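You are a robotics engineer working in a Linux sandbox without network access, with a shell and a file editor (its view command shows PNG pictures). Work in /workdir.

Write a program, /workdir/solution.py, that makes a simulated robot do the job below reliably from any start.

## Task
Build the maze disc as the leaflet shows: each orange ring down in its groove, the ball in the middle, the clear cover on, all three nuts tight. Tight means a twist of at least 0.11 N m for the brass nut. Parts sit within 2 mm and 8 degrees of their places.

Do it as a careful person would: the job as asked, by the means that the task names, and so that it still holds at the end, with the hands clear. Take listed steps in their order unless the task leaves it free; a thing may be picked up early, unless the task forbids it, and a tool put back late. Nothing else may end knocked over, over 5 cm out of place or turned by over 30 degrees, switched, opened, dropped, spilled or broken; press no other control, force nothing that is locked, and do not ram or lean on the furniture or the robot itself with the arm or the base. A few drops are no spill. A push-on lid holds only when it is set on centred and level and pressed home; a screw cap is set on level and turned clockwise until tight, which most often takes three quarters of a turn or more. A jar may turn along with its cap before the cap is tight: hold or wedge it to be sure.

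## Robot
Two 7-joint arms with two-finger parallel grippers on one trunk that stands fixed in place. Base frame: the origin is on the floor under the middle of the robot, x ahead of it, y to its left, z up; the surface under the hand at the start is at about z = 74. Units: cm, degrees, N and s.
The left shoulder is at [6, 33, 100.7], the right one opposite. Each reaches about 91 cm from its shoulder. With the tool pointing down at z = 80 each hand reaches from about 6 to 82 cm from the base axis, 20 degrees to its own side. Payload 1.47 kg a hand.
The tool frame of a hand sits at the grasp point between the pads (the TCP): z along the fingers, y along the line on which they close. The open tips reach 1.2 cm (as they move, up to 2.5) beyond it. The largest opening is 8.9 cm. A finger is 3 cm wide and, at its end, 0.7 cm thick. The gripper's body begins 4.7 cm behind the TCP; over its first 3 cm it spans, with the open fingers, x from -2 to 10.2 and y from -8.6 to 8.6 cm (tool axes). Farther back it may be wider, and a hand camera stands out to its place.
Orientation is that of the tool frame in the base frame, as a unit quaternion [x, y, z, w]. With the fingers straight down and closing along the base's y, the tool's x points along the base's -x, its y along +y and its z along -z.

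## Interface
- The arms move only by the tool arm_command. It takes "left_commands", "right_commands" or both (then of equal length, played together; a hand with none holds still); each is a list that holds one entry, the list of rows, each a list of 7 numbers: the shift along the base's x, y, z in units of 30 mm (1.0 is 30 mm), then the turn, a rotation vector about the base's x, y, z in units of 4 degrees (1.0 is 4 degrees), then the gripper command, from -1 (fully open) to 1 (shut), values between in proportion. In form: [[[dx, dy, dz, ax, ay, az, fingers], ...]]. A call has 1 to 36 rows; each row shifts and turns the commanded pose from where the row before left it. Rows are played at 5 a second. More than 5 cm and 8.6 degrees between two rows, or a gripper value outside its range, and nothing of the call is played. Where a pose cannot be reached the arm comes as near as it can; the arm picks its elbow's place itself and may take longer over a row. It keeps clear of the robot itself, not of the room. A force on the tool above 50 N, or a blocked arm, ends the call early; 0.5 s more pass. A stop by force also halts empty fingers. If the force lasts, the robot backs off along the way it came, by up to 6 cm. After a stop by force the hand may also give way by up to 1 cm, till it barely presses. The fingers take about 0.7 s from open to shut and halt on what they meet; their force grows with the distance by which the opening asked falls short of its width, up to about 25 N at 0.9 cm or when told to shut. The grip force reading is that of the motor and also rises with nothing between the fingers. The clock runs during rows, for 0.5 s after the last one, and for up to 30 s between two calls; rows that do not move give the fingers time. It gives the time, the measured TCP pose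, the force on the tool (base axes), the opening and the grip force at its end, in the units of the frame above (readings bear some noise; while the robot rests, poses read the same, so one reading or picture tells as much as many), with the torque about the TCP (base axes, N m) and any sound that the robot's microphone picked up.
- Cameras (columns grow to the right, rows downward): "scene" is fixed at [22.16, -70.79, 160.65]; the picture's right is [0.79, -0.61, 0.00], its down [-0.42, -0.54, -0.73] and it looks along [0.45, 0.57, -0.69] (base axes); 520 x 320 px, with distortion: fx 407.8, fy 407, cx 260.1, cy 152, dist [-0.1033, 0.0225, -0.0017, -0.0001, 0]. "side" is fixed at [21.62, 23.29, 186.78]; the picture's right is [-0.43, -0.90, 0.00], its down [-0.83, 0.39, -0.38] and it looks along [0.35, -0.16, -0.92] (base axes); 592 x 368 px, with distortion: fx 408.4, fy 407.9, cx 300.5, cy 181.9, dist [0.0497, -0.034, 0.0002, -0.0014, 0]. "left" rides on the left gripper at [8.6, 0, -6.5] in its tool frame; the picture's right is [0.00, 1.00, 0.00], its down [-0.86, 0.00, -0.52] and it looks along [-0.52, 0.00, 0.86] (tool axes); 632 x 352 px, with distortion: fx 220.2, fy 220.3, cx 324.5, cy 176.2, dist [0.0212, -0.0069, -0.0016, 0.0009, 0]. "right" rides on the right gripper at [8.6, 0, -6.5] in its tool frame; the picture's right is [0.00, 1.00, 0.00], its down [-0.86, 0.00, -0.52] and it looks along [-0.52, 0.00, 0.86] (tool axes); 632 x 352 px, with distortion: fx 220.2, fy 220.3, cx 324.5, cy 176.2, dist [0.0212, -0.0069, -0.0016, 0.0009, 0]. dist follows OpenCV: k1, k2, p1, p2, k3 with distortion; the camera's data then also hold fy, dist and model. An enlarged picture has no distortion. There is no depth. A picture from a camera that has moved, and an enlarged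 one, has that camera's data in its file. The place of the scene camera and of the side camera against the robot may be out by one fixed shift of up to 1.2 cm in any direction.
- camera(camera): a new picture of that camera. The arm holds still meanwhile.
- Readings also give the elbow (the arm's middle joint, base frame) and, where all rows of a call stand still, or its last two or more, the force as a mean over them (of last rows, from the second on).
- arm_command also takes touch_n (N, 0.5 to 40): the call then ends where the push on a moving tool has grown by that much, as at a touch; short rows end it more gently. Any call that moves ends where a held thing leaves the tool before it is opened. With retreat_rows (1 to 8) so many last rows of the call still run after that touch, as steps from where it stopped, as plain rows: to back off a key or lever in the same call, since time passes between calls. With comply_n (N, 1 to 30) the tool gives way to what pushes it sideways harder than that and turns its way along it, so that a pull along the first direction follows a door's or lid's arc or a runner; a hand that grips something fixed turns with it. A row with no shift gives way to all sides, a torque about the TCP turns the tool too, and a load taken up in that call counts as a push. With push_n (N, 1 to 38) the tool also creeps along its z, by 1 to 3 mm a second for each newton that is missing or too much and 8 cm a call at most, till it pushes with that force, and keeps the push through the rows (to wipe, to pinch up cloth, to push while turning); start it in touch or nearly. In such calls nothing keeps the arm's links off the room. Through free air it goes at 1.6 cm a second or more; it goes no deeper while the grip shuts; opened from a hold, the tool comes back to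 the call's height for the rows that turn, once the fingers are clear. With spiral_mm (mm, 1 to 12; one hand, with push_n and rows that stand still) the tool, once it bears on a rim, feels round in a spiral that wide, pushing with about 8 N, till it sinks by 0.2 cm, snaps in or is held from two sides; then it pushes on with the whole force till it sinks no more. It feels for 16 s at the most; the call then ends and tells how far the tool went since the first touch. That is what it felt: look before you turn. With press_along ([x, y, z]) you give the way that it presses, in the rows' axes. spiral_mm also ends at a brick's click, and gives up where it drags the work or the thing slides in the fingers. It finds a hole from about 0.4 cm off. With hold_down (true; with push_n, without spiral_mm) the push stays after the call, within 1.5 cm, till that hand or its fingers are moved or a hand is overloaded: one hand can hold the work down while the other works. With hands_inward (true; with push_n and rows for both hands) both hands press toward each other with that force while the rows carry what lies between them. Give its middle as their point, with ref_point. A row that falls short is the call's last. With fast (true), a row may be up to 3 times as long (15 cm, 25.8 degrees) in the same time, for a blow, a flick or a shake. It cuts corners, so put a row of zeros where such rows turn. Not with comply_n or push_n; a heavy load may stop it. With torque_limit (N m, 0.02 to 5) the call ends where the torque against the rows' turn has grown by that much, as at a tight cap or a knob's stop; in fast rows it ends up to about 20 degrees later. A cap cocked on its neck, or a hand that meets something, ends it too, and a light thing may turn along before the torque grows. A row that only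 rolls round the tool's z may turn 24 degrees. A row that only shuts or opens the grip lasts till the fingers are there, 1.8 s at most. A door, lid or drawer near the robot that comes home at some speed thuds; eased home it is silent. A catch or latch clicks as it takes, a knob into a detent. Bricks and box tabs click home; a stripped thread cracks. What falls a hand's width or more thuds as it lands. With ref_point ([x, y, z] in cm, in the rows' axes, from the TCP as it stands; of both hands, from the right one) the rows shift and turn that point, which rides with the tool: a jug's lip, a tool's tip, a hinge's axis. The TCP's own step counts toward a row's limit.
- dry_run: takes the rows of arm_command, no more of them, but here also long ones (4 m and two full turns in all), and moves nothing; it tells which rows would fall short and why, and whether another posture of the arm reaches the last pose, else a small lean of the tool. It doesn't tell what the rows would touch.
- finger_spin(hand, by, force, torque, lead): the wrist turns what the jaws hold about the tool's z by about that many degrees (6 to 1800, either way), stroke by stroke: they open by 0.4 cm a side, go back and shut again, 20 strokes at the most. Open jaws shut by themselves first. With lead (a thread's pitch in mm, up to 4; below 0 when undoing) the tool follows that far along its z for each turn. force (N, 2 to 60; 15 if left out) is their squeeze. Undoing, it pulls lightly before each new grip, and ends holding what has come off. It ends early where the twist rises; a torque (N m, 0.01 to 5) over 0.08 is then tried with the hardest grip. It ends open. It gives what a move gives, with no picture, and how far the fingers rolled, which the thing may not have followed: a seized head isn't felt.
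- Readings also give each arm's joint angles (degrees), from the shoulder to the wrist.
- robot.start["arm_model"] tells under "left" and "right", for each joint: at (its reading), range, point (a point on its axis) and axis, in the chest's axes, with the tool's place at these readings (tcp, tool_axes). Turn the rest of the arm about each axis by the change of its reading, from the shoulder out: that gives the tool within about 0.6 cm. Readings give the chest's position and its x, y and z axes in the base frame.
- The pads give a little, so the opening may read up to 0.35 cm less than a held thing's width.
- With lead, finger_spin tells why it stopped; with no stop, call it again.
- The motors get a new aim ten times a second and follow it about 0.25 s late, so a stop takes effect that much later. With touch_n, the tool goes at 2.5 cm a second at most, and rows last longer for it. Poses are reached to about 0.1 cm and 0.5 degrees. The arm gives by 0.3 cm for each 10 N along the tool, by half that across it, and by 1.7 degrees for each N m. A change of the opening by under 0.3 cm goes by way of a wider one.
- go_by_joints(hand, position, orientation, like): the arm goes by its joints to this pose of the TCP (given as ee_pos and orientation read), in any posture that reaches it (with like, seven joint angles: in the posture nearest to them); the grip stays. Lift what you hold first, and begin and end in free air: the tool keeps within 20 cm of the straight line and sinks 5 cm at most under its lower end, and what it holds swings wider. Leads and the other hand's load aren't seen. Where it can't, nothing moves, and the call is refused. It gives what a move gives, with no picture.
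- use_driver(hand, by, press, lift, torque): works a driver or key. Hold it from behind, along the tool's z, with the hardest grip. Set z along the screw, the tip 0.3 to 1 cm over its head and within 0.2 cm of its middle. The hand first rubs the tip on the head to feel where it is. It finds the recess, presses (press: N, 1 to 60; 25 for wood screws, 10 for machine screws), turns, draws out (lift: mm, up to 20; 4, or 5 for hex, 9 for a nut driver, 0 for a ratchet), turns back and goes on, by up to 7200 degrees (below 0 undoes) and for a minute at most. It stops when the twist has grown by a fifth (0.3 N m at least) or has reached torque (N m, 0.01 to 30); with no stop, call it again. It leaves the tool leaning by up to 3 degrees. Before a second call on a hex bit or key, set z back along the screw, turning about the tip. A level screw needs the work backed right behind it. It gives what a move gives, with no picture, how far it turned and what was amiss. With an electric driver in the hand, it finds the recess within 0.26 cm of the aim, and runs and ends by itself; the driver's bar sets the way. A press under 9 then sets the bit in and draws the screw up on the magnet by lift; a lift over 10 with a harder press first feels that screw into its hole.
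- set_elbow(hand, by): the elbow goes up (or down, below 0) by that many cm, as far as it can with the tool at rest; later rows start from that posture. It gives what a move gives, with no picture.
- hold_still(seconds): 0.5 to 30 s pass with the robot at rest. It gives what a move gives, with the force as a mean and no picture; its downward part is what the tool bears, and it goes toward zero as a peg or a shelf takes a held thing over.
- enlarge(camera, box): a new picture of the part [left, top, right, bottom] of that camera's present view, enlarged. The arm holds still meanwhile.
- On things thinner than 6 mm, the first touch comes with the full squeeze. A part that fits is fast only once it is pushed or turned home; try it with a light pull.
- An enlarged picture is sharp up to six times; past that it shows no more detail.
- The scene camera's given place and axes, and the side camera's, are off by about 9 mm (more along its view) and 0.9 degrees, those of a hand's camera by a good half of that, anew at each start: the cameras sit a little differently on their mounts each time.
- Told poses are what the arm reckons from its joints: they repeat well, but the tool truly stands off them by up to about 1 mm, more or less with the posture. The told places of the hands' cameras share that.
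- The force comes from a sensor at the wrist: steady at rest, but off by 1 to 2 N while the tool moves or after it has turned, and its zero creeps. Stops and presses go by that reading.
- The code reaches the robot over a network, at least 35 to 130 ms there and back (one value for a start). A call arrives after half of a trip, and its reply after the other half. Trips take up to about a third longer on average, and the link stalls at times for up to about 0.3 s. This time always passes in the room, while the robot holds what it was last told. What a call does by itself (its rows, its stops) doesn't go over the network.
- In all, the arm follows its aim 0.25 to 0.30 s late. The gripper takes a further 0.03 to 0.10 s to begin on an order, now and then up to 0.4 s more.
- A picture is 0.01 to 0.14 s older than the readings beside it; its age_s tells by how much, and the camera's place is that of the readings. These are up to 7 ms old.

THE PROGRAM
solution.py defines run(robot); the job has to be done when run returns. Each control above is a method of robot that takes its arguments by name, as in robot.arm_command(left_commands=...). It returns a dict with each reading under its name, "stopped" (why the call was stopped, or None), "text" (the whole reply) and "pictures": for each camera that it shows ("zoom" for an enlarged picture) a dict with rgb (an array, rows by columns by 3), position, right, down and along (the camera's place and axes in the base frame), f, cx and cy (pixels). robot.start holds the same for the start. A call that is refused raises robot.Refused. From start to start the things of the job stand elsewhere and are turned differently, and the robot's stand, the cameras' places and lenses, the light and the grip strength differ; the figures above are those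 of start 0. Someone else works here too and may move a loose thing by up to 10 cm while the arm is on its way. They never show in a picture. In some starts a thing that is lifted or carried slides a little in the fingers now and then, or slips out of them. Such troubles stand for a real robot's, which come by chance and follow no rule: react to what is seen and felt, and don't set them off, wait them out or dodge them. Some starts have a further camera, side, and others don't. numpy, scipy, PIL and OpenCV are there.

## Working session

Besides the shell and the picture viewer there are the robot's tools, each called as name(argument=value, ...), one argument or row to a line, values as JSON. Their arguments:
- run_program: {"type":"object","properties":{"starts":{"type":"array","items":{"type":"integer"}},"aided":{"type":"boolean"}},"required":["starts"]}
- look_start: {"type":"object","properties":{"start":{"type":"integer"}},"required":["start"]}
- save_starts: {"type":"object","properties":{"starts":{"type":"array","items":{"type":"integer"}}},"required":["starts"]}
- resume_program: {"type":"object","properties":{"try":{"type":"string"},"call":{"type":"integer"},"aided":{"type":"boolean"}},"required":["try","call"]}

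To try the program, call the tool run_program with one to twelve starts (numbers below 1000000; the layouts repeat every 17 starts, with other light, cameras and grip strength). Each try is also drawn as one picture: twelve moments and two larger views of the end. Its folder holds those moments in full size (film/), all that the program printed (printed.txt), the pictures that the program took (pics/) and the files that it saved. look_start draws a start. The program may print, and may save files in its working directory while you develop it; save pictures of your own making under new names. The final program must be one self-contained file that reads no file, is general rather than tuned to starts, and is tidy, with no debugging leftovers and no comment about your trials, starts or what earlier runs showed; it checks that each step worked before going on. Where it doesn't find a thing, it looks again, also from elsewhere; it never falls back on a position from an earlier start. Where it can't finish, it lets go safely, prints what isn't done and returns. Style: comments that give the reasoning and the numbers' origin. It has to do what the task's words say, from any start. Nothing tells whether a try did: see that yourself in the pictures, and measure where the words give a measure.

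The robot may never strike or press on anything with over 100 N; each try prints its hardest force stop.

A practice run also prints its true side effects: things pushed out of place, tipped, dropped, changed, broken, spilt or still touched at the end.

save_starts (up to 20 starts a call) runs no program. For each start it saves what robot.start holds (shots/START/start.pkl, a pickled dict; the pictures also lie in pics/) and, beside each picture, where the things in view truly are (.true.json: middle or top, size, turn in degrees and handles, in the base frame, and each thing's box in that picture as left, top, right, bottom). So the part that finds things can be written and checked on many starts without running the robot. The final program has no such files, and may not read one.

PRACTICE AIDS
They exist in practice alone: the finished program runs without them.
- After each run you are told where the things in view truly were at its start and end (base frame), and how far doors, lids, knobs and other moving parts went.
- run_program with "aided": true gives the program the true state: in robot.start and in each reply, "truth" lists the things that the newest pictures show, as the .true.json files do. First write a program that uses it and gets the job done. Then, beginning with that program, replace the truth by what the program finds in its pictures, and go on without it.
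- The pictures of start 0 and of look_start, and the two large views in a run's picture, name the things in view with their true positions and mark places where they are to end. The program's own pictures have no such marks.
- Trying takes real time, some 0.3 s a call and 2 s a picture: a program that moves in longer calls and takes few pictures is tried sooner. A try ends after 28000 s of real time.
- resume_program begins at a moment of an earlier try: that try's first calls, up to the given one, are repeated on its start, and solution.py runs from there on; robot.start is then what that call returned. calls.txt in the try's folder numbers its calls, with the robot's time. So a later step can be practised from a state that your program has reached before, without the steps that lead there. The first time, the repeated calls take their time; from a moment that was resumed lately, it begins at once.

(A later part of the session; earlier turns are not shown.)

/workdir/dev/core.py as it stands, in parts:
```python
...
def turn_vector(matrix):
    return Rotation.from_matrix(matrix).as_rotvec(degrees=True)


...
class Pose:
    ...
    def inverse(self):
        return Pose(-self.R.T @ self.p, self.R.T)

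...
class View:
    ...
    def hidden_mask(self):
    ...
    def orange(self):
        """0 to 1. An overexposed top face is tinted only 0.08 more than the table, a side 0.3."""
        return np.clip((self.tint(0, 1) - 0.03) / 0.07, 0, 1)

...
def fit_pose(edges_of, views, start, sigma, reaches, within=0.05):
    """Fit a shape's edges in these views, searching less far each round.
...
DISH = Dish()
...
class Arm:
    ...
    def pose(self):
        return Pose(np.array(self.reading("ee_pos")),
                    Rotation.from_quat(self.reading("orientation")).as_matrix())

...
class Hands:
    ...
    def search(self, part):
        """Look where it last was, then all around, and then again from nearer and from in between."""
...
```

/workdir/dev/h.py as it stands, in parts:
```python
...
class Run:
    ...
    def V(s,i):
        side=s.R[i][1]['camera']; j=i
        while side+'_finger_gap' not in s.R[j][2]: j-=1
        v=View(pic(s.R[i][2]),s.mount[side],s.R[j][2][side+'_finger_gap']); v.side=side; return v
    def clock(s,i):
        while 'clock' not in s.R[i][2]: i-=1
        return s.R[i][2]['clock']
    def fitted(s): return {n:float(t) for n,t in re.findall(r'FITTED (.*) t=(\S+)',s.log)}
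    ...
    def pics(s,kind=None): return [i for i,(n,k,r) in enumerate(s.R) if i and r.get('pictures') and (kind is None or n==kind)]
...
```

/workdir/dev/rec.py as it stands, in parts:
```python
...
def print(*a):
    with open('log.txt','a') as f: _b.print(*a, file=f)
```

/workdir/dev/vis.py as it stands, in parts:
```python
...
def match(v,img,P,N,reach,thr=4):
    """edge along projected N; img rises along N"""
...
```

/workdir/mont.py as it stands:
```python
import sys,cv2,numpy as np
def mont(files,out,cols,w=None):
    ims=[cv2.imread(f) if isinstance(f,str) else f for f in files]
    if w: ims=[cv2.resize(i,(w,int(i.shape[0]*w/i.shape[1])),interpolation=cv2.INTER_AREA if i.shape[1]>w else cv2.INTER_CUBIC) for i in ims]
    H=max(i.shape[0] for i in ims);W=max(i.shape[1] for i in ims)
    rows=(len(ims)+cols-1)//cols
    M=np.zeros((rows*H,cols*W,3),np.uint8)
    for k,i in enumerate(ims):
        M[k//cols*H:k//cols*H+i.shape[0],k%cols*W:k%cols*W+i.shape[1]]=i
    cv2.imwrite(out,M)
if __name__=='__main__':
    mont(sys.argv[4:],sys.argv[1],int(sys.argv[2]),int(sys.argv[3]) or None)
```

```bash
cd /workdir && cat src/20_view.py src/50_dish.py src/60_bench.py; cat dev/rs.py dev/x_press.py dev/sum.sh
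```

```text
def fingertip(opening):
    """How far the tips reach beyond the TCP: they swing on 5.5 cm links, 1.24 when fully open."""
    return np.sqrt(5.5 ** 2 - (opening / 2 - 0.9) ** 2) - 2.96


def finger_blocks(opening):
    """The fingers as boxes in the tool frame: thin ends, thicker backs, and their links."""
    tip, blocks = fingertip(opening), []
    for half_width, thickness, front, back in ((1.6, 0.75, 0.0, 1.6), (1.6, 1.3, 1.3, 6.0),
                                               (1.8, 3.6, 3.8, 8.0)):
        for side in (-1, 1):
            blocks.append([[x, side * (opening / 2 + y), tip - z] for x in (-half_width, half_width)
                           for y in (-0.05, thickness) for z in (front, back)])
    return np.array(blocks)


# ----------------------------------------------------------------------------- pictures
def remembered(method):
    """Keep what a method of a view computes from its pixels."""
    def wrapper(view, *arguments):
        key = (method.__name__, *arguments)
        if key not in view.derived:
            view.derived[key] = method(view, *arguments)
        return view.derived[key]
    return wrapper


WOOD = np.array([185.0, 165.0, 132.0])      # red, green and blue of the table, cast aside


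class View:
    """A picture with its camera's geometry.

    mount is how the camera truly sits against its told place: a shift and a rotation
    vector in its own axes. opening is that of the fingers in front of a hand camera.
    """

    def __init__(self, picture, mount=np.zeros(6), opening=None):
        self.rgb = picture["rgb"].astype(np.float32)
        self.height, self.width = self.rgb.shape[:2]
        u, _, vt = np.linalg.svd(np.array([picture[k] for k in ("right", "down", "along")]).T)
        self.told = Pose(np.array(picture["position"], float), u @ vt)
        self.focal = np.array([picture["f"], picture.get("fy", picture["f"])])
        # The given centre counts from the picture's corner, array indices from a pixel's middle.
        self.centre = np.array([picture["cx"], picture["cy"]]) - 0.5
        self.dist = np.array(picture.get("dist", np.zeros(5)), float)
        self.opening, self.derived = opening, {}
        self.set_mount(mount)

    def set_mount(self, mount):
        self.pose = self.told @ Pose(mount[:3], turn(mount[3:]))
        self.hidden = None

    @property
    def tool(self):
        """The hand's pose, which the camera's data give more finely than the readings do."""
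        return self.told @ Pose(CAMERA_AT, CAMERA_AXES).inverse()

    def hidden_mask(self):
        if self.hidden is None:
            self.hidden = np.zeros((self.height, self.width), np.uint8)
            for block in finger_blocks(self.opening) if self.opening is not None else ():
                corners = np.round(self.project(self.tool(block))).astype(np.int32)
                cv2.fillConvexPoly(self.hidden, cv2.convexHull(corners), 1)
            self.hidden = cv2.dilate(self.hidden, np.ones((7, 7)))
        return self.hidden

    def hides(self, points):
        return self.sample(self.hidden_mask(), points, 0.0) > 0

    def without(self, rings):
        """This view, with these (ring, pose) pairs and 1.5 mm around them hidden like the fingers."""
        view = copy.copy(self)
        view.hidden = self.hidden_mask()
        for ring, pose in rings:
            width = int(0.3 * self.scale(pose.p) + 3) | 1
            view.hidden = view.hidden | cv2.dilate(ring.faces(self, pose), np.ones((width, width)))
        return view

    def project(self, points):
        """The pixels of points; those behind or far beside the lens land outside the picture."""
        q = (np.asarray(points, float) - self.pose.p) @ self.pose.R
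        depth = np.maximum(q[..., 2], 1e-3)
        x, y = np.clip(q[..., 0] / depth, -2, 2), np.clip(q[..., 1] / depth, -2, 2)
        k1, k2, p1, p2, k3 = self.dist
        r = x * x + y * y
        gain = 1 + r * (k1 + r * (k2 + r * k3))
        bent = np.stack([x * gain + 2 * p1 * x * y + p2 * (r + 2 * x * x),
                         y * gain + p1 * (r + 2 * y * y) + 2 * p2 * x * y], axis=-1)
        return bent * self.focal + self.centre

    def rays(self, pixels):
        """Unit directions through these pixels."""
        lens = np.array([[self.focal[0], 0, self.centre[0]], [0, self.focal[1], self.centre[1]],
                         [0, 0, 1]])
        flat = cv2.undistortPoints(np.array(pixels, float).reshape(-1, 1, 2), lens, self.dist)
        rays = np.c_[flat.reshape(-1, 2), np.ones(len(flat))] @ self.pose.R.T
        return rays / np.linalg.norm(rays, axis=1, keepdims=True)

    def on_plane(self, pixels, z):
        rays = self.rays(pixels)
        return self.pose.p + rays * ((z - self.pose.p[2]) / rays[:, 2:])

    def scale(self, point):
        """Pixels per cm at that point."""
        return self.focal[0] / max((point - self.pose.p) @ self.pose.R[:, 2], 1.0)

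    def facing(self, point):
        """A frame at that point whose z runs to the lens."""
        return Pose(point, turn(swing(UP, (self.pose.p - point) / np.linalg.norm(self.pose.p - point))))

    def shows(self, points, border=0):
        uv = self.project(points)
        return ((uv >= border) & (uv <= [self.width - 1 - border, self.height - 1 - border])).all(-1)

    def sample(self, image, points, outside=np.nan):
        """What image (of this view's size) holds where these points appear."""
        return pick(image, self.project(points), outside)

    @remembered
    def tint(self, first, second):
        """How much one colour channel outweighs another, against the same on the table.

        Ratios are alike in light and shade, and the table takes out the camera's colour cast.
        Where a picture has too little of it, wood's usual colour stands in.
        """
        def ratio(colours):
            a, b = colours[..., first], colours[..., second]
            return (a - b) / (a + b + 20)

        red, green, blue = np.moveaxis(cv2.blur(self.rgb, (3, 3)), -1, 0)
        wood = (green > 70) & (green < 1.08 * red) & (green > 0.7 * red) & (blue > 0.42 * red) & (blue < 0.95 * green)
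        return ratio(self.rgb) - np.median(ratio(self.rgb[wood] if wood.mean() > 0.15 else WOOD))

    @remembered
    def orange(self):
        """0 to 1. An overexposed top face is tinted only 0.08 more than the table, a side 0.3."""
        return np.clip((self.tint(0, 1) - 0.03) / 0.07, 0, 1)

    @remembered
    def greenness(self):
        return self.rgb[..., 1] - (self.rgb[..., 0] + self.rgb[..., 2]) / 2

    @remembered
    def dish_light(self):
        """High on the dish's lit faces, also where they glare; low in the grooves and beside it."""
        return self.rgb[..., 1] - 0.3 * (self.rgb[..., 0] + self.rgb[..., 2])

    @remembered
    def brightness(self):
        return self.rgb.mean(axis=2)

    @remembered
    def roughness(self):
        """The relative change of colour from pixel to pixel, less that of the grain."""
        slope = np.sqrt(sum((ndimage.gaussian_filter(np.log(self.rgb + 20), (0.8, 0.8, 0), order=order) ** 2).sum(axis=2)
                            for order in ((1, 0, 0), (0, 1, 0))))
        return np.maximum(slope - 3 * np.percentile(slope, 25), 0)

    @remembered
    def bare(self):
        """1 where the table shows, lit or shaded: wood's own tints stay within 0.04."""
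        like_wood = (abs(cv2.blur(self.tint(0, 1), (3, 3))) < 0.04) & (abs(cv2.blur(self.tint(1, 2), (3, 3))) < 0.06)
        return (like_wood & (self.roughness() < 0.03)).astype(np.float32)


def pick(image, pixels, outside=np.nan):
    """Interpolated values of an image at pixels (an array with at least two leading axes, or one)."""
    grid = np.asarray(pixels, np.float32)
    flat = grid.reshape(-1, grid.shape[-2], 2)
    values = cv2.remap(np.asarray(image, np.float32), flat, None, cv2.INTER_LINEAR,
                       borderMode=cv2.BORDER_CONSTANT, borderValue=(outside,) * 4)
    return values.reshape(grid.shape[:-1] + image.shape[2:])


def level_grid(centre, half, step, z):
    """Points of a level grid around centre; the array's axes run along x and y."""
    half_x, half_y = np.broadcast_to(half, 2)
    xs = centre[0] + step * np.arange(-round(half_x / step), round(half_x / step) + 1)
    ys = centre[1] + step * np.arange(-round(half_y / step), round(half_y / step) + 1)
    return np.stack(np.broadcast_arrays(xs[:, None], ys[None, :], z), axis=-1)


def band(inner, outer, step, half=None):
    """A square kernel that averages over an annulus (a disc, with inner = 0)."""
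    grid = level_grid((0, 0), half or outer + step, step, 0.0)
    radius = np.linalg.norm(grid, axis=-1)
    kernel = np.clip((outer - radius) / step + 0.5, 0, 1)
    if inner > 0:
        kernel *= np.clip((radius - inner) / step + 0.5, 0, 1)
    return kernel / kernel.sum()


def blur(image, kernel):
    return cv2.filter2D(np.asarray(image, np.float32), -1, kernel.astype(np.float32), borderType=cv2.BORDER_REPLICATE)


def peaks(score, least, spacing, most=6):
    """Indices of the highest local maxima, the best first."""
    top = (score >= least) & (score == ndimage.maximum_filter(score, int(spacing) | 1))
    found = []
    for index in sorted(map(tuple, np.argwhere(top)), key=lambda i: -score[i]):
        if all(np.hypot(index[0] - i, index[1] - j) > spacing / 2 for i, j in found):
            found.append(index)
            if len(found) == most:
                break
    return found


@dataclass
class Edges:
    """Model points, each paired with the line in a picture on which its edge was found."""
    view: View
    points: np.ndarray
    pixels: np.ndarray
    normals: np.ndarray
    scale: float
    sought: int

    def misfit(self, pose):
        """How far each point lies from its edge, in cm at the part."""
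        off = self.view.project(pose(self.points)) - self.pixels
        return (off * self.normals).sum(axis=1) / self.scale


def across(view, pose, points, tangents):
    """The pixels of model points, and unit normals of their edges in the picture."""
    uv = view.project(pose(points))
    along = view.project(pose(points + 0.01 * tangents)) - uv
    along /= np.maximum(np.linalg.norm(along, axis=1, keepdims=True), 1e-9)
    return uv, along[:, ::-1] * [1, -1]


def find_edges(view, image, pose, points, uv, normals, reach, least):
    """Look up to reach cm along each normal for the steepest rise of image, of least per pixel.

    In a colour image any change counts as a rise.
    """
    scale = view.scale(pose.p)
    inside = view.shows(pose(points), border=3) & ~view.hides(pose(points))
    points, uv, normals = points[inside], uv[inside], normals[inside]
    if not len(points):
        return Edges(view, points, uv, normals, scale, 0)
    span = np.ceil(max(reach * scale, 1.5)) + 2
    steps = np.arange(-span, span + 0.1, 0.5)
    profile = pick(image, uv[:, None] + normals[:, None] * steps[:, None])
    slope = np.nan_to_num(2 * ndimage.gaussian_filter1d(profile, 1.6, axis=1, order=1, mode="nearest"))
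    if slope.ndim == 3:
        slope = np.linalg.norm(slope, axis=2)
    best = slope[:, 3:-3].argmax(axis=1) + 3
    before, at, after = (slope[np.arange(len(best)), best + k] for k in (-1, 0, 1))
    good = (at > least) & (at >= before) & (at >= after)
    offset = steps[best] + 0.25 * (before - after) / np.minimum(before - 2 * at + after, -1e-6)
    found = uv + normals * offset[:, None]
    return Edges(view, points[good], found[good], normals[good], scale, len(points))


def circle_score(view, grid, step, radius, masked=True):
    """For each point of a flat grid, the share of a circle around it that lies on an edge.

    Only an edge's direction counts, and hardly its contrast, so that the faint outline of a
    mirroring ball weighs as much as the bright spots on it. Grain and clutter cancel out.
    """
    middle = grid[len(grid) // 2, grid.shape[1] // 2]
    pixels_a_step = step * view.scale(middle)
    patch = view.sample(cv2.GaussianBlur(view.rgb, (0, 0), max(pixels_a_step / 2, 0.3)), grid)
    width = max(0.8 / pixels_a_step, 0.8)
    dx, dy = (np.nan_to_num(ndimage.gaussian_filter(patch, (width, width, 0), order=order))
              for order in ((1, 0, 0), (0, 1, 0)))
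    power = (dx ** 2 + dy ** 2).sum(axis=2)
    weight = ~(view.hides(grid) & masked) / (power + 4 * np.percentile(power, 30) + 0.3)
    circle = band(radius - step, radius + step, step)
    twice = 2 * np.radians(bearing(level_grid((0, 0), len(circle) // 2, 1, 0.0)))
    return (blur(weight * (dx ** 2 - dy ** 2).sum(axis=2), circle * np.cos(twice))
            + blur(weight * (2 * dx * dy).sum(axis=2), circle * np.sin(twice)))


def best_of(score, grid, allowed=True):
    """The grid's point with the highest score, and that score."""
    index = np.unravel_index(np.where(allowed, score, -np.inf).argmax(), score.shape)
    return grid[index], score[index]


def fit_pose(edges_of, views, start, sigma, reaches, within=0.05):
    """Fit a shape's edges in these views, searching less far each round.

    sigma says how far the pose may stray from start: shifts along and turns about x, y, z.
    Returns the pose and the share of the edge points that lie within so many cm of an edge.
    """
    six, share = np.zeros(6), 0.0
    for reach in reaches:
        sets = [edges_of(view, start.nudged(six), reach) for view in views]
        if sum(len(edges.points) for edges in sets) < 8:
            share = 0.0
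            continue
        noise = max(reach / 6, 0.015)

        def residuals(x):
            pose = start.nudged(x)
            misfit = np.concatenate([edges.misfit(pose) for edges in sets]) / noise
            # Cauchy's loss on the edges alone, so that wrong matches cannot pull.
            return np.r_[np.sign(misfit) * np.sqrt(np.log1p(misfit ** 2)), x / sigma]

        six = least_squares(residuals, six, x_scale=np.minimum(sigma, 1.0), max_nfev=12).x
        pose = start.nudged(six)
        hits = sum((abs(e.misfit(pose)) < max(within, 0.8 / e.scale)).sum() for e in sets)
        share = hits / sum(edges.sought for edges in sets)
    return start.nudged(six), share


ON_TABLE = np.array([3.0, 3.0, 0.01, 0.02, 0.02, 30.0])     # sigma of a part that lies flat
FREE = np.array([1.0, 1.0, 0.5, 4.0, 4.0, 15.0])            # sigma of a part in any attitude
NO_YAW = np.array([1.0, 1.0, 1.0, 1.0, 1.0, 0.001])         # a factor on these, for round parts


# ------------------------------------------------------------------- the dish, calibration
def spot_dish(view, floor):
    """The middle of the best green disc of the dish's size, and how well it matches (0 to 1)."""
    step = 0.4
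    grid = level_grid((58, 0), (32, 60), step, floor + RIM_HEIGHT / 2)
    green = view.sample(view.greenness() / (view.brightness() + 20), grid, 0.0) > 0.2
    score = blur(green, band(0, 9.5, step)) - blur(green, band(11.5, 14, step))
    best = np.unravel_index(score.argmax(), score.shape)
    return np.r_[grid[best][:2], floor], score[best]


def align_dish(view, near):
    """The dish's level pose in one close view, from the pattern of grooves and bridges.

    An uncalibrated camera may be nearer or farther than told, so heights are tried too.
    """
    step, light = 0.08, view.dish_light()
    pattern = sum(band(r.outer + 0.1, r.outer + 0.5, step, 8.2) + band(r.inner - 0.5, r.inner - 0.1, step, 8.2)
                  - 2 * band(r.inner, r.outer, step, 8.2) for r in RINGS)
    tries = []
    for rise in np.arange(-3.0, 3.1, 0.3):
        grid = level_grid(near, 12, step, near[2] + rise)
        score = np.where(apart(grid, near) < 4, blur(view.sample(light, grid, 100.0), pattern), -np.inf)
        tries.append((score.max(), grid[np.unravel_index(score.argmax(), score.shape)]))
    centre = max(tries, key=lambda entry: entry[0])[1]
    yaws, offsets = np.arange(0.0, 360.0, 0.5), np.linspace(-0.5, 0.5, 11)
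    bridges = sum(view.sample(light, centre + ring.radius * radial(
        yaws[:, None] + ring.bridge + ring.bridge_width * offsets), 0.0).mean(axis=1) for ring in RINGS)
    return Pose.level(centre, yaws[bridges.argmax()])


def calibrate(views, dish, dish_sigma):
    """Find a camera's mount and the dish's level pose together, from views of the empty dish.

    Rolling the wrist between the views tells the two apart. The mount's sigma is the
    robot's stated error. Returns the mount, the dish and the share of edges that fit.
    """
    sigma = np.r_[np.full(6, 0.8), dish_sigma]
    seen = [fit_pose(DISH.edges, [view], align_dish(view, dish.p), FREE, (0.3, 0.2, 0.1))[0] for view in views]
    sets = [DISH.edges(view, pose, 0.08) for view, pose in zip(views, seen)]
    start = Pose.level(dish.p, seen[0].yaw) if dish_sigma[3] > 1 else dish

    def unpack(x):
        return x[:6], start.nudged(np.r_[x[6:9], 0, 0, x[9]])

    def residuals(x):
        mount, pose = unpack(x)
        misfits = []
        for edges in sets:
            edges.view.set_mount(mount)
            # A view's errors come from the arm's posture (0.5 mm), so its points count as few.
            misfits.append(edges.misfit(pose) / 0.05 * np.sqrt(12 / max(len(edges.points), 12)))
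        return np.r_[np.concatenate(misfits), x / sigma]

    x = least_squares(residuals, np.zeros(10), loss="soft_l1", f_scale=1.0).x
    residuals(x)
    mount, pose = unpack(x)
    share = sum((abs(e.misfit(pose)) < 0.12).sum() for e in sets) / max(sum(e.sought for e in sets), 1)
    return mount, pose, share


# ---------------------------------------------------------------------------- the bench
def hand_points(opening):
    """Points on the outside of the hand, in the tool frame: fingers, links, body, camera and wrist."""
    profile = [(0, 0), (0.35, 0), *((FINGER_END + FINGER_TAPER * z, z) for z in np.arange(0, 1.5, 0.2)), (3.6, 3.8)]
    fingers = [[x, side * (opening / 2 + y), fingertip(opening) - z] for x in np.linspace(-1.5, 1.5, 11)
               for side in (-1, 1) for y, z in profile]
    links = [[x, side * (opening / 2 + 4.2), -4.7] for x in (-2, 2) for side in (-1, 1)]
    body = [[x, y, -7.7] for x in (-4, 0, 4) for y in (-8, -4, 0, 4, 8)]
    return np.vstack([fingers, links, body, around(CAMERA_AT, 2.5, 1.8), around(-20 * UP, 10)])


def find_leaflets(views, area):
    """Where leaflets stand on a grid of 0.25 cm: for each, the x of its foot and its least and greatest y.

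    Paper is both lighter and bluer than wood, so a foot is a long, straight step in both.
    What no view shows may be paper too.
    """
    def paper_begins(view):
        light, blue = (ndimage.uniform_filter(view.sample(image, area, 0.0), 3)
                       for image in (np.log(view.rgb[..., 2] + 20), view.tint(2, 0)))
        no_wood = view.hides(area) | (view.sample(view.orange(), area, 1.0) > 0.5)
        return (light[4:] - light[:-4] > 0.06) & (blue[4:] - blue[:-4] > 0.02) & ~(no_wood[:-4] | no_wood[1:-3] | no_wood[2:-2])

    foot = np.zeros(area.shape[:2], bool)
    for view in views:
        foot[2:-2] |= ndimage.binary_opening(paper_begins(view), np.ones((1, 32)))
    # A ring that lies before a foot hides 12 cm of it at most.
    foot |= ndimage.binary_closing(ndimage.binary_dilation(foot, np.ones((3, 1))), np.ones((1, 48)))
    boxes = [area[box] for box in ndimage.find_objects(ndimage.label(foot)[0])]
    leaflets = [(box[..., 0].min(), box[..., 1].min(), box[..., 1].max()) for box in boxes]
    if not any(high - low > 30 for _, low, high in leaflets):
        return [(area[0, 0, 0], -np.inf, np.inf)]
    nearest, seen = min(leaflets)[0], area[0, np.any([view.shows(area).all(axis=0) for view in views], axis=0), 1]
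    return leaflets + [(nearest, -np.inf, seen.min()), (nearest, seen.max(), np.inf)]


class Bench:
    """What is known of the table and of the things on it."""
    CELL = 0.5
    HALF_AREA = (32.0, 56.0)      # around the dish; beyond it are the table's edges and another kit

    def __init__(self):
        self.rings = [copy.copy(ring) for ring in RINGS]
        self.ball, self.cover = Ball(), Cover()
        self.nuts = [Nut(f"nut {number}", angle) for number, angle in enumerate(STUD_ANGLES, 1)]
        self.parts = [*self.rings, self.ball, self.cover, *self.nuts]
        self.table = TABLE_GUESS
        self.dish = self.cells = self.bare = None
        self.leaflets = []

    def set_dish(self, dish):
        self.dish, self.table = dish, dish.p[2] - FLOOR_HEIGHT
        self.cells = level_grid(dish.p, self.HALF_AREA, self.CELL, self.table)
        self.bare = np.zeros(self.cells.shape[:2], bool)
        self.note_leaflets([])

    def note_leaflets(self, views):
        """They stand somewhere in the 16 cm behind the dish's plate."""
        self.leaflets = find_leaflets(views, level_grid(self.dish.p + [20, 0, 0], (8, 70), 0.25, self.table))

    @property
    def level(self):
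        """The TCP's height on its way: fingers and load, 3.5 cm lower, clear studs and knob (4.9 cm)."""
        return self.table + 9.5

    def clear_x(self, z):
        """Up to this x a hand with its TCP at height z may roll as it likes. With the largest ring it sweeps 16 cm."""
        return min(self.leaflets, default=[np.inf])[0] + LEAFLET_RUN * (z - self.table - 4) - 16

    def over(self, hand):
        """The hand, drawn back along its fingers to the height at which it travels."""
        return hand.backed(max(self.level - hand.p[2], 0) / -hand.R[2, 2])

    def in_dish(self, point):
        return apart(point, self.dish.p) < RIM_RADII[1]

    def ground(self, point):
        """The height at which something would lie at that point."""
        if not self.in_dish(point):
            return self.table
        return self.dish.p[2] + self.cover.fitted * (RIM_HEIGHT + COVER_THICKNESS)

    def others(self, part):
        return [other for other in self.parts if other is not part and not other.missing]

    def rings_beside(self, part):
        """If it is a ring, the others with their poses: their colour does not tell them from it."""
        return [(ring, ring.pose) for ring in self.others(part) if ring in self.rings and part in self.rings]

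    def gaps(self, points, part=None):
        """The distance of each point from the dish, the leaflet and all known parts but this one."""
        things = [(self.dish, DISH.solids)] + [(other.pose, other.solids) for other in self.others(part)]
        centres = np.array([pose([x, y, top]) for pose, solids in things for x, y, _, _, top in solids])
        inner, outer = np.array([solid[2:4] for _, solids in things for solid in solids]).T
        radius = apart(points[:, None], centres)
        tubes = np.hypot(np.maximum(np.maximum(inner - radius, radius - outer), 0),
                         np.maximum(points[:, 2:] - centres[:, 2], 0))
        x, y, z = points.T
        leaflets = [np.hypot(np.maximum(np.maximum(low - y, y - high), 0),
                             np.maximum(foot + LEAFLET_RUN * (z - self.table) - x, 0) / np.hypot(1, LEAFLET_RUN))
                    for foot, low, high in self.leaflets]
        return np.min([tubes.min(axis=1), *leaflets], axis=0)

    def note_bare(self, view, centre, radius):
        seen = (apart(self.cells, centre) < radius) & view.shows(self.cells, 3) & ~view.hides(self.cells)
        self.bare[seen] = view.sample(view.bare(), self.cells, 0.0)[seen] > 0.5

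    def free_places(self, part):
        """Places 2 cm apart where the part and the fingers fit on bare table, and the room to spare."""
        room = self.CELL * ndimage.distance_transform_edt(np.pad(ndimage.median_filter(self.bare, 3), 1))[1:-1, 1:-1]
        for other in self.others(part):
            room = np.minimum(room, apart(self.cells, other.pose.p) - other.extent)
        cells, spare = self.cells[::4, ::4], room[::4, ::4] - max(part.extent + 1.5, 4.0)
        free = (spare >= 0) & (cells[..., 0] <= self.clear_x(self.level) + 3)
        return cells[free], spare[free]


"""rs.py RUN CLOCK [stub.py]: solution.py that goes on from that moment of an earlier try. Prints the call number."""
import sys,base64,subprocess
from h import *
run,t=sys.argv[1],float(sys.argv[2]); r=Run(run)
i=max(i for i,(n,k,x) in enumerate(r.R) if 'left_ee_pos' in x and x['clock']<=t+.05)
st=dict(r.R[0][2]); st['pictures']={k:{**p,'rgb':np.zeros(p['rgb'].shape,np.uint8)} for k,p in st['pictures'].items()}
F=[n for n,x in r.fitted().items() if x<=t+.05]
poses={}
for name,p,yaw in re.findall(r'identify (.*?) \[.*?\] \(array\(\[([^\]]*)\]\), np.float64\(([^)]*)\)',r.log.split('  survey')[0]):
    poses[name]=(np.array(p.split(','),float),float(yaw))
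for name,p in re.findall(r"\('(nut \d|ball)', array\(\[([^\]]*)\]",re.search(r'  survey.*',r.log)[0]): poses[name]=(np.array(p.split(','),float),0.)
leaf=eval(re.search(r'leaflets (.*)',r.log)[1].replace('inf','np.inf'))
builder=re.findall(r'calibrated (\w+) \[[^\]]*\] \[',r.log)[-1]
import zlib
S=base64.b64encode(zlib.compress(pickle.dumps(dict(start=st,mount=r.mount,dish=(r.dish.p,r.dish.yaw),F=F,poses=poses,leaf=leaf,builder=builder)))).decode()
open('state.py','w').write(f'''
import base64 as _b64, zlib as _z, pickle as _p
_S=_p.loads(_z.decompress(_b64.b64decode("{S}")))
_init=Hands.__init__
def _new(self, robot):
    now=robot.hold_still(seconds=0.5)
    robot.start={{**_S['start'], **{{k:v for k,v in now.items() if k!='pictures'}}}}
    _init(self, robot)
    b=self.bench; b.set_dish(Pose.level(*_S['dish'])); b.leaflets=[tuple(l) for l in _S['leaf']]
    for a in self.arms:
        a.mount=_S['mount'][a.side]
        if a.side==_S['builder']: self.builder=a
    for p in b.parts:
        if p.name in _S['poses']: p.pose=p.home=Pose.level(*_S['poses'][p.name]); p.missing=False
        if p.name in _S['F']: p.fitted=True; p.missing=False; p.pose=b.dish@p.seats[0]
Hands.__init__=_new
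Job.prepare=lambda self: None
'''+''.join(open('/workdir/'+f).read() for f in sys.argv[3:]))
subprocess.run('./mk.sh dev/state.py',shell=True,cwd='/workdir')
print('resume',run,'call',i,'fitted',F)
def _build(self):
    b=self.bench; arm=self.builder; d=b.dish
    other=[a for a in self.arms if a is not arm][0]
    def look(label):
        arm.set_fingers(FULL_OPENING, wait=False)
        self.travel(arm, arm.facing(d.p, 19, 180, -25)); arm.settle(arm.facing(d.p, 19, 180, -25))
        v=arm.look_at(around(d.p,3,2))
        pocket=d.shifted(-POCKET_DEPTH*UP)
        m,s=b.ball.sight(v,pocket,0.5); m=v.on_plane(v.project(m),pocket.p[2]+.6)[0]
        ring,sh=fit_pose(RINGS[3].upper_edges,[v],d@RINGS[3].seats[0],np.array([.3,.3,.01,.02,.02,3]),(.16,.16,.12,.08))
        print(label,self.link.readings['clock'],'ball',(m-d.p)[:2]*10,'ring',(ring.p-d.p)[:2]*10,'rel',(m-ring.p)[:2]*10,s,sh)
    look('start')
    for ang,force in ((180,3),(60,3),(180,15)):
        print(self.feel(d(9.5*radial(ang)+RIM_HEIGHT*UP),1.0))
        for _ in range(26): arm.play(np.zeros((36,6)),push_n=force)
        print(arm.reading('ft_force'))
        arm.go(b.over(arm.pose))
        look(f'pressed {ang} {force}')
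Job.build=_build
for d in /workdir/runs/$1_start*; do echo "== ${d##*/}"; grep "Trying\|Stopped\|not down\|Not fitted\|is built\|Traceback" $d/log.txt | sed 's/; the commanded.*//' | cut -c1-150 | uniq -c; done
```

```bash
cd /workdir && cat dev/h.py dev/g1.py; grep -n "calibrated\|gauge\|dish \|touch\|circle\|Trying\|check\|FITTED" runs/021_start82/log.txt | cut -c1-170 | head -70
```

```text
from rp import *
import core
from core import *
class Run:
    def __init__(s,d):
        s.d=d; s.R=records(d); L=open(f'/workdir/runs/{d}/log.txt').read()
        s.log=L; s.mount={'left':np.zeros(6),'right':np.zeros(6)}
        for side,x in re.findall(r'calibrated (\w+) \[([^\]]*)\]',L): s.mount[side]=np.array(x.split(),float)
        g=re.findall(r'calibrated (?:\w+ )?\[[^\]]*\] \[([^\]]*)\] (\S+)',L)
        if g: s.dish=Pose.level(np.array(g[-1][0].split(),float),float(g[-1][1]))
        m=[np.array(x.split(),float) for x in re.findall(r'calibrated \[([^\]]*)\]',L)]
        if len(m)>1: s.mount=dict(zip(('left','right'),m if [k['camera'] for n,k,r in s.R if n=='enlarge'][0]=='left' else m[::-1]))
        s.start=int(d.split('start')[1].split('_')[0])
    def V(s,i):
        side=s.R[i][1]['camera']; j=i
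        while side+'_finger_gap' not in s.R[j][2]: j-=1
        v=View(pic(s.R[i][2]),s.mount[side],s.R[j][2][side+'_finger_gap']); v.side=side; return v
    def clock(s,i):
        while 'clock' not in s.R[i][2]: i-=1
        return s.R[i][2]['clock']
    def fitted(s): return {n:float(t) for n,t in re.findall(r'FITTED (.*) t=(\S+)',s.log)}
    def show(s,I,cols=3,w=632,out='/workdir/dev/o.png'): os.system(f'cd /workdir; python3 mont.py {out} {cols} {w} '+' '.join(list(s.R[i][2]['pictures'].values())[0]['file'] for i in I))
    def calls(s,t0,t1,side='left'):
        for i,(n,k,r) in enumerate(s.R):
            if i and t0<=s.clock(i)<=t1:
                if 'left_ee_pos' not in r: print(i,n); continue
                rows=k.get(side+'_commands',[[]])[0]
                print(i,n[:6],r['clock'],len(rows),rows and round(rows[-1][6],2),{a:b for a,b in k.items() if a in('touch_n','push_n','spiral_mm')} or '',r[side+'_ee_pos'],r[side+'_finger_gap'],r[side+'_grip_force'],r[side+'_ft_force'],r.get('sound') or '',(r['stopped'] or '')[:70])
    def pics(s,kind=None): return [i for i,(n,k,r) in enumerate(s.R) if i and r.get('pictures') and (kind is None or n==kind)]
def overlay(v,e,pose,k=2):
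    im=cv2.resize(bgr(v),None,fx=k,fy=k,interpolation=cv2.INTER_CUBIC)
    ok=abs(e.misfit(pose))<max(.05,.8/e.scale)
    dots(im,e.pixels[ok],(255,0,0),k); dots(im,e.pixels[~ok],(255,0,255),k); return im
def surveys():
    for d in sorted(glob.glob('/workdir/runs/01[12]_start*')):
        r=Run(os.path.basename(d)); r.notes=pickle.load(open(d+'/notes.pkl','rb')); yield r
import re,glob,sys,numpy as np
for d in sorted(sum((glob.glob(f'/workdir/runs/{p}_start*') for p in sys.argv[1:]),[])):
    L=open(d+'/log.txt').read(); out={}
    for blk in re.split(r'  take ',L)[1:]:
        name=re.match(r'(.*?) (left|right)',blk)[1]
        g=re.findall(r'gauge \[([^\]]*)\] \[([^\]]*)\]',blk); t=re.search(r'touch \[([^\]]*)\]',blk)
        if g:
            p,a=(np.array(x.split(),float) for x in g[-1])
            out.setdefault(name.replace(' ring',''),[]).append(f"{p[2]:.1f}"+(f"/{np.hypot(*a[:2]):.0f}°" if np.hypot(*a[:2])>1 else '')+(f">{float(t[1].split()[2]):.1f}" if t else ''))
    m=re.findall(r'calibrated \w+ \[([^\]]*)\] \[',L)[-1]
    print(d[-2:],' '.join(f"{k[:8]}:{','.join(v[:3])}" for k,v in out.items() if k not in('nut 2','nut 3')), '| drops',L.count('left the tool'))
1:  dish [62.  20.  75.5] 0.7431966
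2:  calibrated left [ 0.52 -0.57 -1.44 -0.23  0.07 -0.17] [60.46 21.99 75.42] 0.059710367680378726 0.9944874851013111
3:  calibrated right [-0.01  0.02 -0.1  -0.47 -0.44  0.69]
74:    gauge [-0.42  0.19  2.68] [0.01 0.14 1.23]
76:    dish [-0.07 -0.04  0.01  0.01  0.01 -0.02] 0.9971870604781997
78:    touch [-0.42  0.23  2.7  -0.08 -0.24  0.16] [-0.1, 0.4, -0.3]
79:    circle 0.05 None [ 0.27  0.04 -2.49] [-2.7, 0.6, 5.1]
80:    check largest ring [-0.15 -0.86 -0.39] [ 0.01 -0.14 -0.04] -0.21 0.99
81:FITTED largest ring t=194.0
88:Trying again: the right hand did not get to its aim (stopped in row 6 (right hand): the held thing left the tool; the commanded pose is now the measured one).
107:Trying again: the left hand did not get to its aim (stopped in row 5 (left hand): the held thing left the tool; the commanded pose is now the measured one).
117:    gauge [-1.02  0.67  2.42] [-0.12 -0.38  0.66]
119:    dish [ 0.35  0.12 -0.04  0.01  0.    0.08] 0.9960238568588469
121:    touch [ 0.15  0.3   1.36 -0.21 -0.12 -0.08] [-0.3, -0.1, 0.4]
122:    circle 0.05 None [ 0.31 -0.09 -1.95] [-2.3, 0.4, 4.7]
123:    circle 0.1 None [ 0.22 -0.19 -2.11] [-2.0, 1.3, 4.5]
124:    check largest ring [-0.2  -0.51 -0.34] [ 0.12 -0.03 -0.11] -0.19 0.99
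125:    check large ring [ 0.59 -0.06 -0.5 ] [-0.02  0.01  0.85] -0.47 1.0
126:FITTED large ring t=399.3
141:    gauge [-0.44  0.22  2.46] [-0.36  0.25 -0.  ]
143:    dish [ 0.11 -0.34  0.   -0.   -0.   -0.03] 0.9940298507462687
145:    touch [-0.19 -0.6   1.31  0.12  0.04 -0.19] [0.6, -0.8, 0.9]
146:    circle 0.05 None [ 0.14 -0.85 -1.89] [0.6, -0.7, 3.5]
147:    circle 0.1 None [ 0.38 -0.99 -1.99] [0.7, -0.9, 3.8]
148:    circle 0.15 None [ 0.38 -0.89 -1.99] [0.9, -0.8, 4.0]
149:    circle 0.2 None [-0.56 -0.25 -1.59] [1.3, -0.7, 3.8]
150:Trying again: the small ring does not drop into its groove.
159:    gauge [ 0.31 -0.3   2.51] [-0.23  0.37 -0.29]
161:    dish [-0.69  0.63 -0.11  0.01  0.01  0.47] 0.9940476190476191
163:    touch [ 0.01 -0.43  4.8  -0.04 -0.07  0.05] [-0.1, 0.3, 0.2]
164:    circle 0.05 None [ 0.26  0.12 -1.4 ] [-1.5, 2.4, 3.9]
165:    circle 0.1 None [ 0.62 -0.25 -1.4 ] [-1.1, 2.7, 4.0]
166:    circle 0.15 None [ 0.61 -0.17 -1.4 ] [-1.3, 2.5, 4.3]
167:    circle 0.2 None [ 0.56 -0.38 -1.5 ] [-0.3, 0.7, 2.7]
168:Trying again: the small ring does not drop into its groove.
177:    gauge [0.21 0.82 2.05] [-0.31  0.43  0.2 ]
179:    dish [ 0.32 -1.24  0.16 -0.01  0.01  0.3 ] 0.9938837920489296
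181:    touch [-0.42 -0.47  3.98  0.18 -0.26 -0.1 ] [-0.6, 0.2, -0.4]
182:    circle 0.05 None [ 0.26 -0.81 -1.53] [-3.9, 0.9, 6.0]
183:    circle 0.1 None [ 0.37 -0.71 -1.53] [-2.1, 0.4, 3.7]
184:    circle 0.15 None [ 0.46 -0.61 -1.53] [-3.0, 0.4, 4.6]
185:    circle 0.2 None [ 0.16 -0.29 -1.92] [-1.6, -0.1, 3.2]
186:Trying again: the small ring does not drop into its groove.
195:    gauge [-0.07 -0.66  1.72] [-0.03 -0.11 -0.27]
196:Trying again: the left hand did not get to its aim (stopped in row 12 (left hand): the held thing left the tool; the commanded pose is now the measured one).
208:    gauge [ 0.56 -0.49  1.27] [-0.   -0.2  -0.01]
211:    gauge [0.47 0.36 1.44] [ 0.46 -0.55  2.41]
213:    dish [ 0.22  1.05  0.23  0.01  0.   -0.38] 0.9940119760479041
215:    touch [ 0.33 -0.02  4.24  0.24  0.49 -0.12] [-0.5, 0.1, -0.4]
216:    circle 0.05 None [ 0.36  0.14 -1.56] [-2.8, 0.8, 4.4]
217:    circle 0.1 None [ 0.46  0.06 -1.66] [-2.5, 1.0, 4.5]
218:    circle 0.15 None [ 0.36 -0.04 -1.66] [-0.1, 1.2, 2.7]
219:    circle 0.2 None [ 0.16  0.16 -1.66] [-0.3, -0.3, 3.0]
220:Trying again: the small ring does not drop into its groove.
229:    gauge [-0.11 -0.67  2.21] [-0.13  0.18 -0.09]
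231:    dish [-0.19  0.03  0.19  0.01 -0.    0.29] 0.9938650306748467
233:    touch [ 0.13 -0.05  4.05 -0.27 -0.05  0.26] [0.5, -0.1, -0.5]
234:    circle 0.05 None [ 1.03 -0.28 -1.55] [-0.2, 0.1, 4.9]
235:    circle 0.1 None [ 1.38 -0.27 -1.55] [-0.6, 0.9, 4.9]
236:    circle 0.15 None [ 1.28 -0.27 -1.55] [0.3, 0.5, 3.9]
237:    circle 0.2 None [ 1.03 -0.28 -1.55] [0.4, -0.3, 3.6]
238:Trying again: the small ring does not drop into its groove.
246:Trying again: the left hand did not get to its aim (stopped in row 6 (left hand): the held thing left the tool; the commanded pose is now the measured one).
256:    gauge [-0.65  0.75  1.4 ] [ 0.25  0.01 -0.23]
257:Trying again: the left hand did not get to its aim (stopped in row 12 (left hand): the held thing left the tool; the commanded pose is now the measured one).
267:    gauge [-0.34 -0.95  2.17] [-0.15 -0.13 -0.34]
269:    dish [-0.39 -0.1  -0.09  0.01 -0.01 -0.35] 0.9937888198757764
271:    touch [-0.06 -0.04  1.86  0.    0.09  0.06] [0.9, -0.2, 0.6]
272:    circle 0.05 None [ 0.41 -0.22 -1.34] [0.2, 0.2, 4.9]
273:    circle 0.1 None [ 0.91 -0.52 -1.64] [-0.1, 0.1, 4.8]
```

```bash
cd /workdir && cat > dev/z1.py <<'EOF'
"""dish fit with free z in the look before each ring goes in"""
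import sys
from h import *
for d in sys.argv[1:]:
    r=Run(d); out=[]
    for i,(n,k,x) in enumerate(r.R):
        if n=='arm_command' and k.get('push_n')==5 and r.R[i-1][1].get('touch_n'):
            j=max(j for j in r.pics() if j<i); v=r.V(j)
            if r.clock(j)>r.fitted().get('smallest ring',1e9): continue
            v.hidden=v.hidden_mask()|cv2.dilate((v.orange()>0.5).astype(np.uint8),np.ones((9,9)))
            p,s=fit_pose(DISH.edges,[v],r.dish,np.array([.3,.3,.5,.01,.01,.5]),(.3,.2,.1))
            out.append(f"{np.round((p.p-r.dish.p)*10,1)} d{np.linalg.norm(v.pose.p-p.p):.0f}")
    print(d[-2:],*out[:5])
EOF
cd dev && python3 z1.py 021_start80 021_start81 021_start82 021_start83 021_start84 021_start85; python3 g1.py 021; grep -h "calibrated.*\] \[" ../runs/021_*/log.txt | cut -c1-90
```

```text
80 [0.3 0.7 0.3] d17 [0.2 0.2 0. ] d16 [ 0.3 -1.1 -0.2] d15 [-0.1 -0.3  0.2] d15
81 [ 0.3 -0.1 -0.1] d17 [ 0.1 -0.   0. ] d16 [ 0.   0.1 -0.1] d15 [ 0.2 -0.   0. ] d16 [ 0.3  0.1 -0.1] d16
82 [-0.1 -0.1 -0. ] d18 [ 0.3  0.  -0. ] d17 [ 0.3 -0.3 -0. ] d15 [-0.3  0.3 -0.1] d15 [ 0.  -0.9  0.2] d15
83 [0.2 0.2 0.4] d15 [ 0.3 -0.3  0.3] d14 [ 0.1 -0.2  0.3] d13 [ 0.5 -0.3  0. ] d14 [ 0.5  0.1 -0. ] d14
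84 [ 0.1 -0.5  0.4] d17 [-0.6 -0.1  0.1] d16 [0.2 0.1 0.1] d15 [ 0.2 -0.3  0.1] d16
85 [0.3 0.1 0.5] d16 [ 0.3 -0.1  0.3] d15 [ 0.3 -0.2 -0. ] d13 [ 0.4 -0.2  0. ] d14 [ 0.4  0.1 -0.2] d14
80 largest:0.4>-0.5 large:0.1>-0.6 small:0.1>-0.5 smallest:0.1>1.8 ball:0.8 cover:-0.7>0.9 nut 1:-0.0>0.1 | drops 0
81 largest:1.1>-0.9 large:0.9>-0.6 small:0.9>3.3 smallest:0.1>1.6,0.5>1.9,0.7>1.7 ball:0.7,0.0,0.4 cover:0.6>1.0 nut 1:0.1>0.7 | drops 0
82 largest:2.7>2.7 large:2.4>1.4 small:2.5>1.3,2.5>4.8,2.0>4.0 | drops 6
83 largest:0.5>-0.3 large:0.7>-0.1 small:0.4>3.3 smallest:0.1>2.4,0.3>3.2 ball:-0.1,-0.1 cover:0.0>0.6 nut 1:0.3>0.1 | drops 0
84 largest:0.7>-0.4 large:0.1>1.3 small:0.5>1.8 smallest:-0.1>1.7 ball:0.2 cover:-0.7>0.9 nut 1:-0.1>0.2 | drops 0
85 largest:-1.0/1°>-0.4 large:1.3>-0.1 small:-0.4>0.2 smallest:-0.2>-0.4,0.3>1.6,-0.1/1°>-0.7 ball:0.7,-0.5,0.4 cover:-0.6>0.4 nut 1:0.1>-0.9 | drops 1
  calibrated left [-0.29 -0.58 -0.13  0.42  0.23 -0.57] [60.58 11.97 75.53] 0.710705732152
  calibrated left [ 0.4  -0.03 -0.74 -0.48 -0.11 -0.25] [60.49 22.05 75.51] -0.03196927351
  calibrated left [ 0.52 -0.57 -1.44 -0.23  0.07 -0.17] [60.46 21.99 75.42] 0.059710367680
  calibrated left [-0.06 -0.08  1.38 -0.31  0.01  0.19] [60.47 12.1  75.46] 0.216113577674
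  calibrated left [-0.04 -0.28 -0.39 -0.14 -0.15  0.32] [60.52 11.9  75.52] -0.61042585104
  calibrated left [ 0.22 -0.19  1.13 -0.32  0.09  0.25] [60.38  1.91 75.48] -0.06340974011
```

```bash
cd /workdir/dev && cat > z2.py <<'EOF'
import sys
from h import *
from scipy.spatial.transform import Rotation
for d in sys.argv[1:]:
    r=Run(d); out=[]
    for i in r.pics()[2:60]:
        side=r.R[i][1]['camera']
        if side!='left': continue
        v=r.V(i); j=i
        while 'left_ee_pos' not in r.R[j][2]: j-=1
        x=r.R[j][2]; P=Pose(np.array(x['left_ee_pos']),Rotation.from_quat(x['left_orientation']).as_matrix())
        q=P.inverse()@v.tool; out.append(np.r_[q.p*10,turn_vector(q.R)])
    print(d[-2:],np.round(np.mean(out,0),2),np.round(np.std(out,0),2), r.R[0][2]['pictures']['left']['f'])
EOF
python3 z2.py 021_start80 021_start81 021_start82 021_start83 021_start85
cat > z3.py <<'EOF'
import re,glob,sys,numpy as np
for d in sorted(sum((glob.glob(f'/workdir/runs/{p}_start*') for p in sys.argv[1:]),[])):
    L=open(d+'/log.txt').read(); out=[]
    for blk in re.split(r'  take ',L)[1:]:
        name=re.match(r'(.*?) (left|right)',blk)[1]
        c=re.findall(r'circle \S+ \S+ \[([^\]]*)\]',blk); t=re.search(r'touch \[([^\]]*)\]',blk)
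        if c and t and 'ring' in name: out.append(f"{float(t[1].split()[2])-3:.1f}>"+'>'.join(f"{float(x.split()[2]):.1f}" for x in c)+('!' if 'not down' in blk else ''))
    print(d[-2:],' | '.join(out[:6]))
EOF
python3 z3.py 018 019 020 021
```

```text
80 [ 0.39  0.06  0.13  0.02 -0.02 -0.04] [0.17 0.31 0.17 0.05 0.05 0.03] 220.2
81 [ 0.35  0.12  0.13  0.   -0.04  0.  ] [0.15 0.26 0.15 0.04 0.06 0.04] 220.2
82 [-0.88  0.06  1.82  0.04 -0.03 -0.1 ] [0.16 0.31 0.18 0.06 0.05 0.05] 220.2
83 [ 0.27 -0.14  0.05  0.04 -0.03  0.01] [0.23 0.34 0.25 0.06 0.04 0.04] 220.2
85 [ 0.39  0.13 -0.02  0.01 -0.04 -0.04] [0.22 0.36 0.16 0.06 0.04 0.04] 220.2
71 
71 
77 
80 -3.5>-3.5 | -3.6>-3.2 | -3.5>-3.7 | -1.2>-3.7
81 -3.9>-3.9 | -3.6>-3.9 | 0.3>-3.5 | -1.4>-3.8 | -1.1>-3.6 | -1.3>-3.7
82 -0.3>-2.5 | -1.6>-1.9>-2.1 | -1.7>-1.9>-2.0>-2.0>-1.6 | 1.8>-1.4>-1.4>-1.4>-1.5 | 1.0>-1.5>-1.5>-1.5>-1.9 | 1.2>-1.6>-1.7>-1.7>-1.7
83 -3.3>-3.3 | -3.1>-3.1 | 0.3>-3.0 | -0.6>-3.8 | 0.2>-3.9
84 -3.4>-3.4 | -1.7>-4.3 | -1.2>-3.3 | -1.3>-4.0
85 -3.4>-3.8 | -3.1>-3.2 | -2.8>-3.2 | -3.4>-3.6 | -1.4>-3.9 | -3.7>-3.8
```

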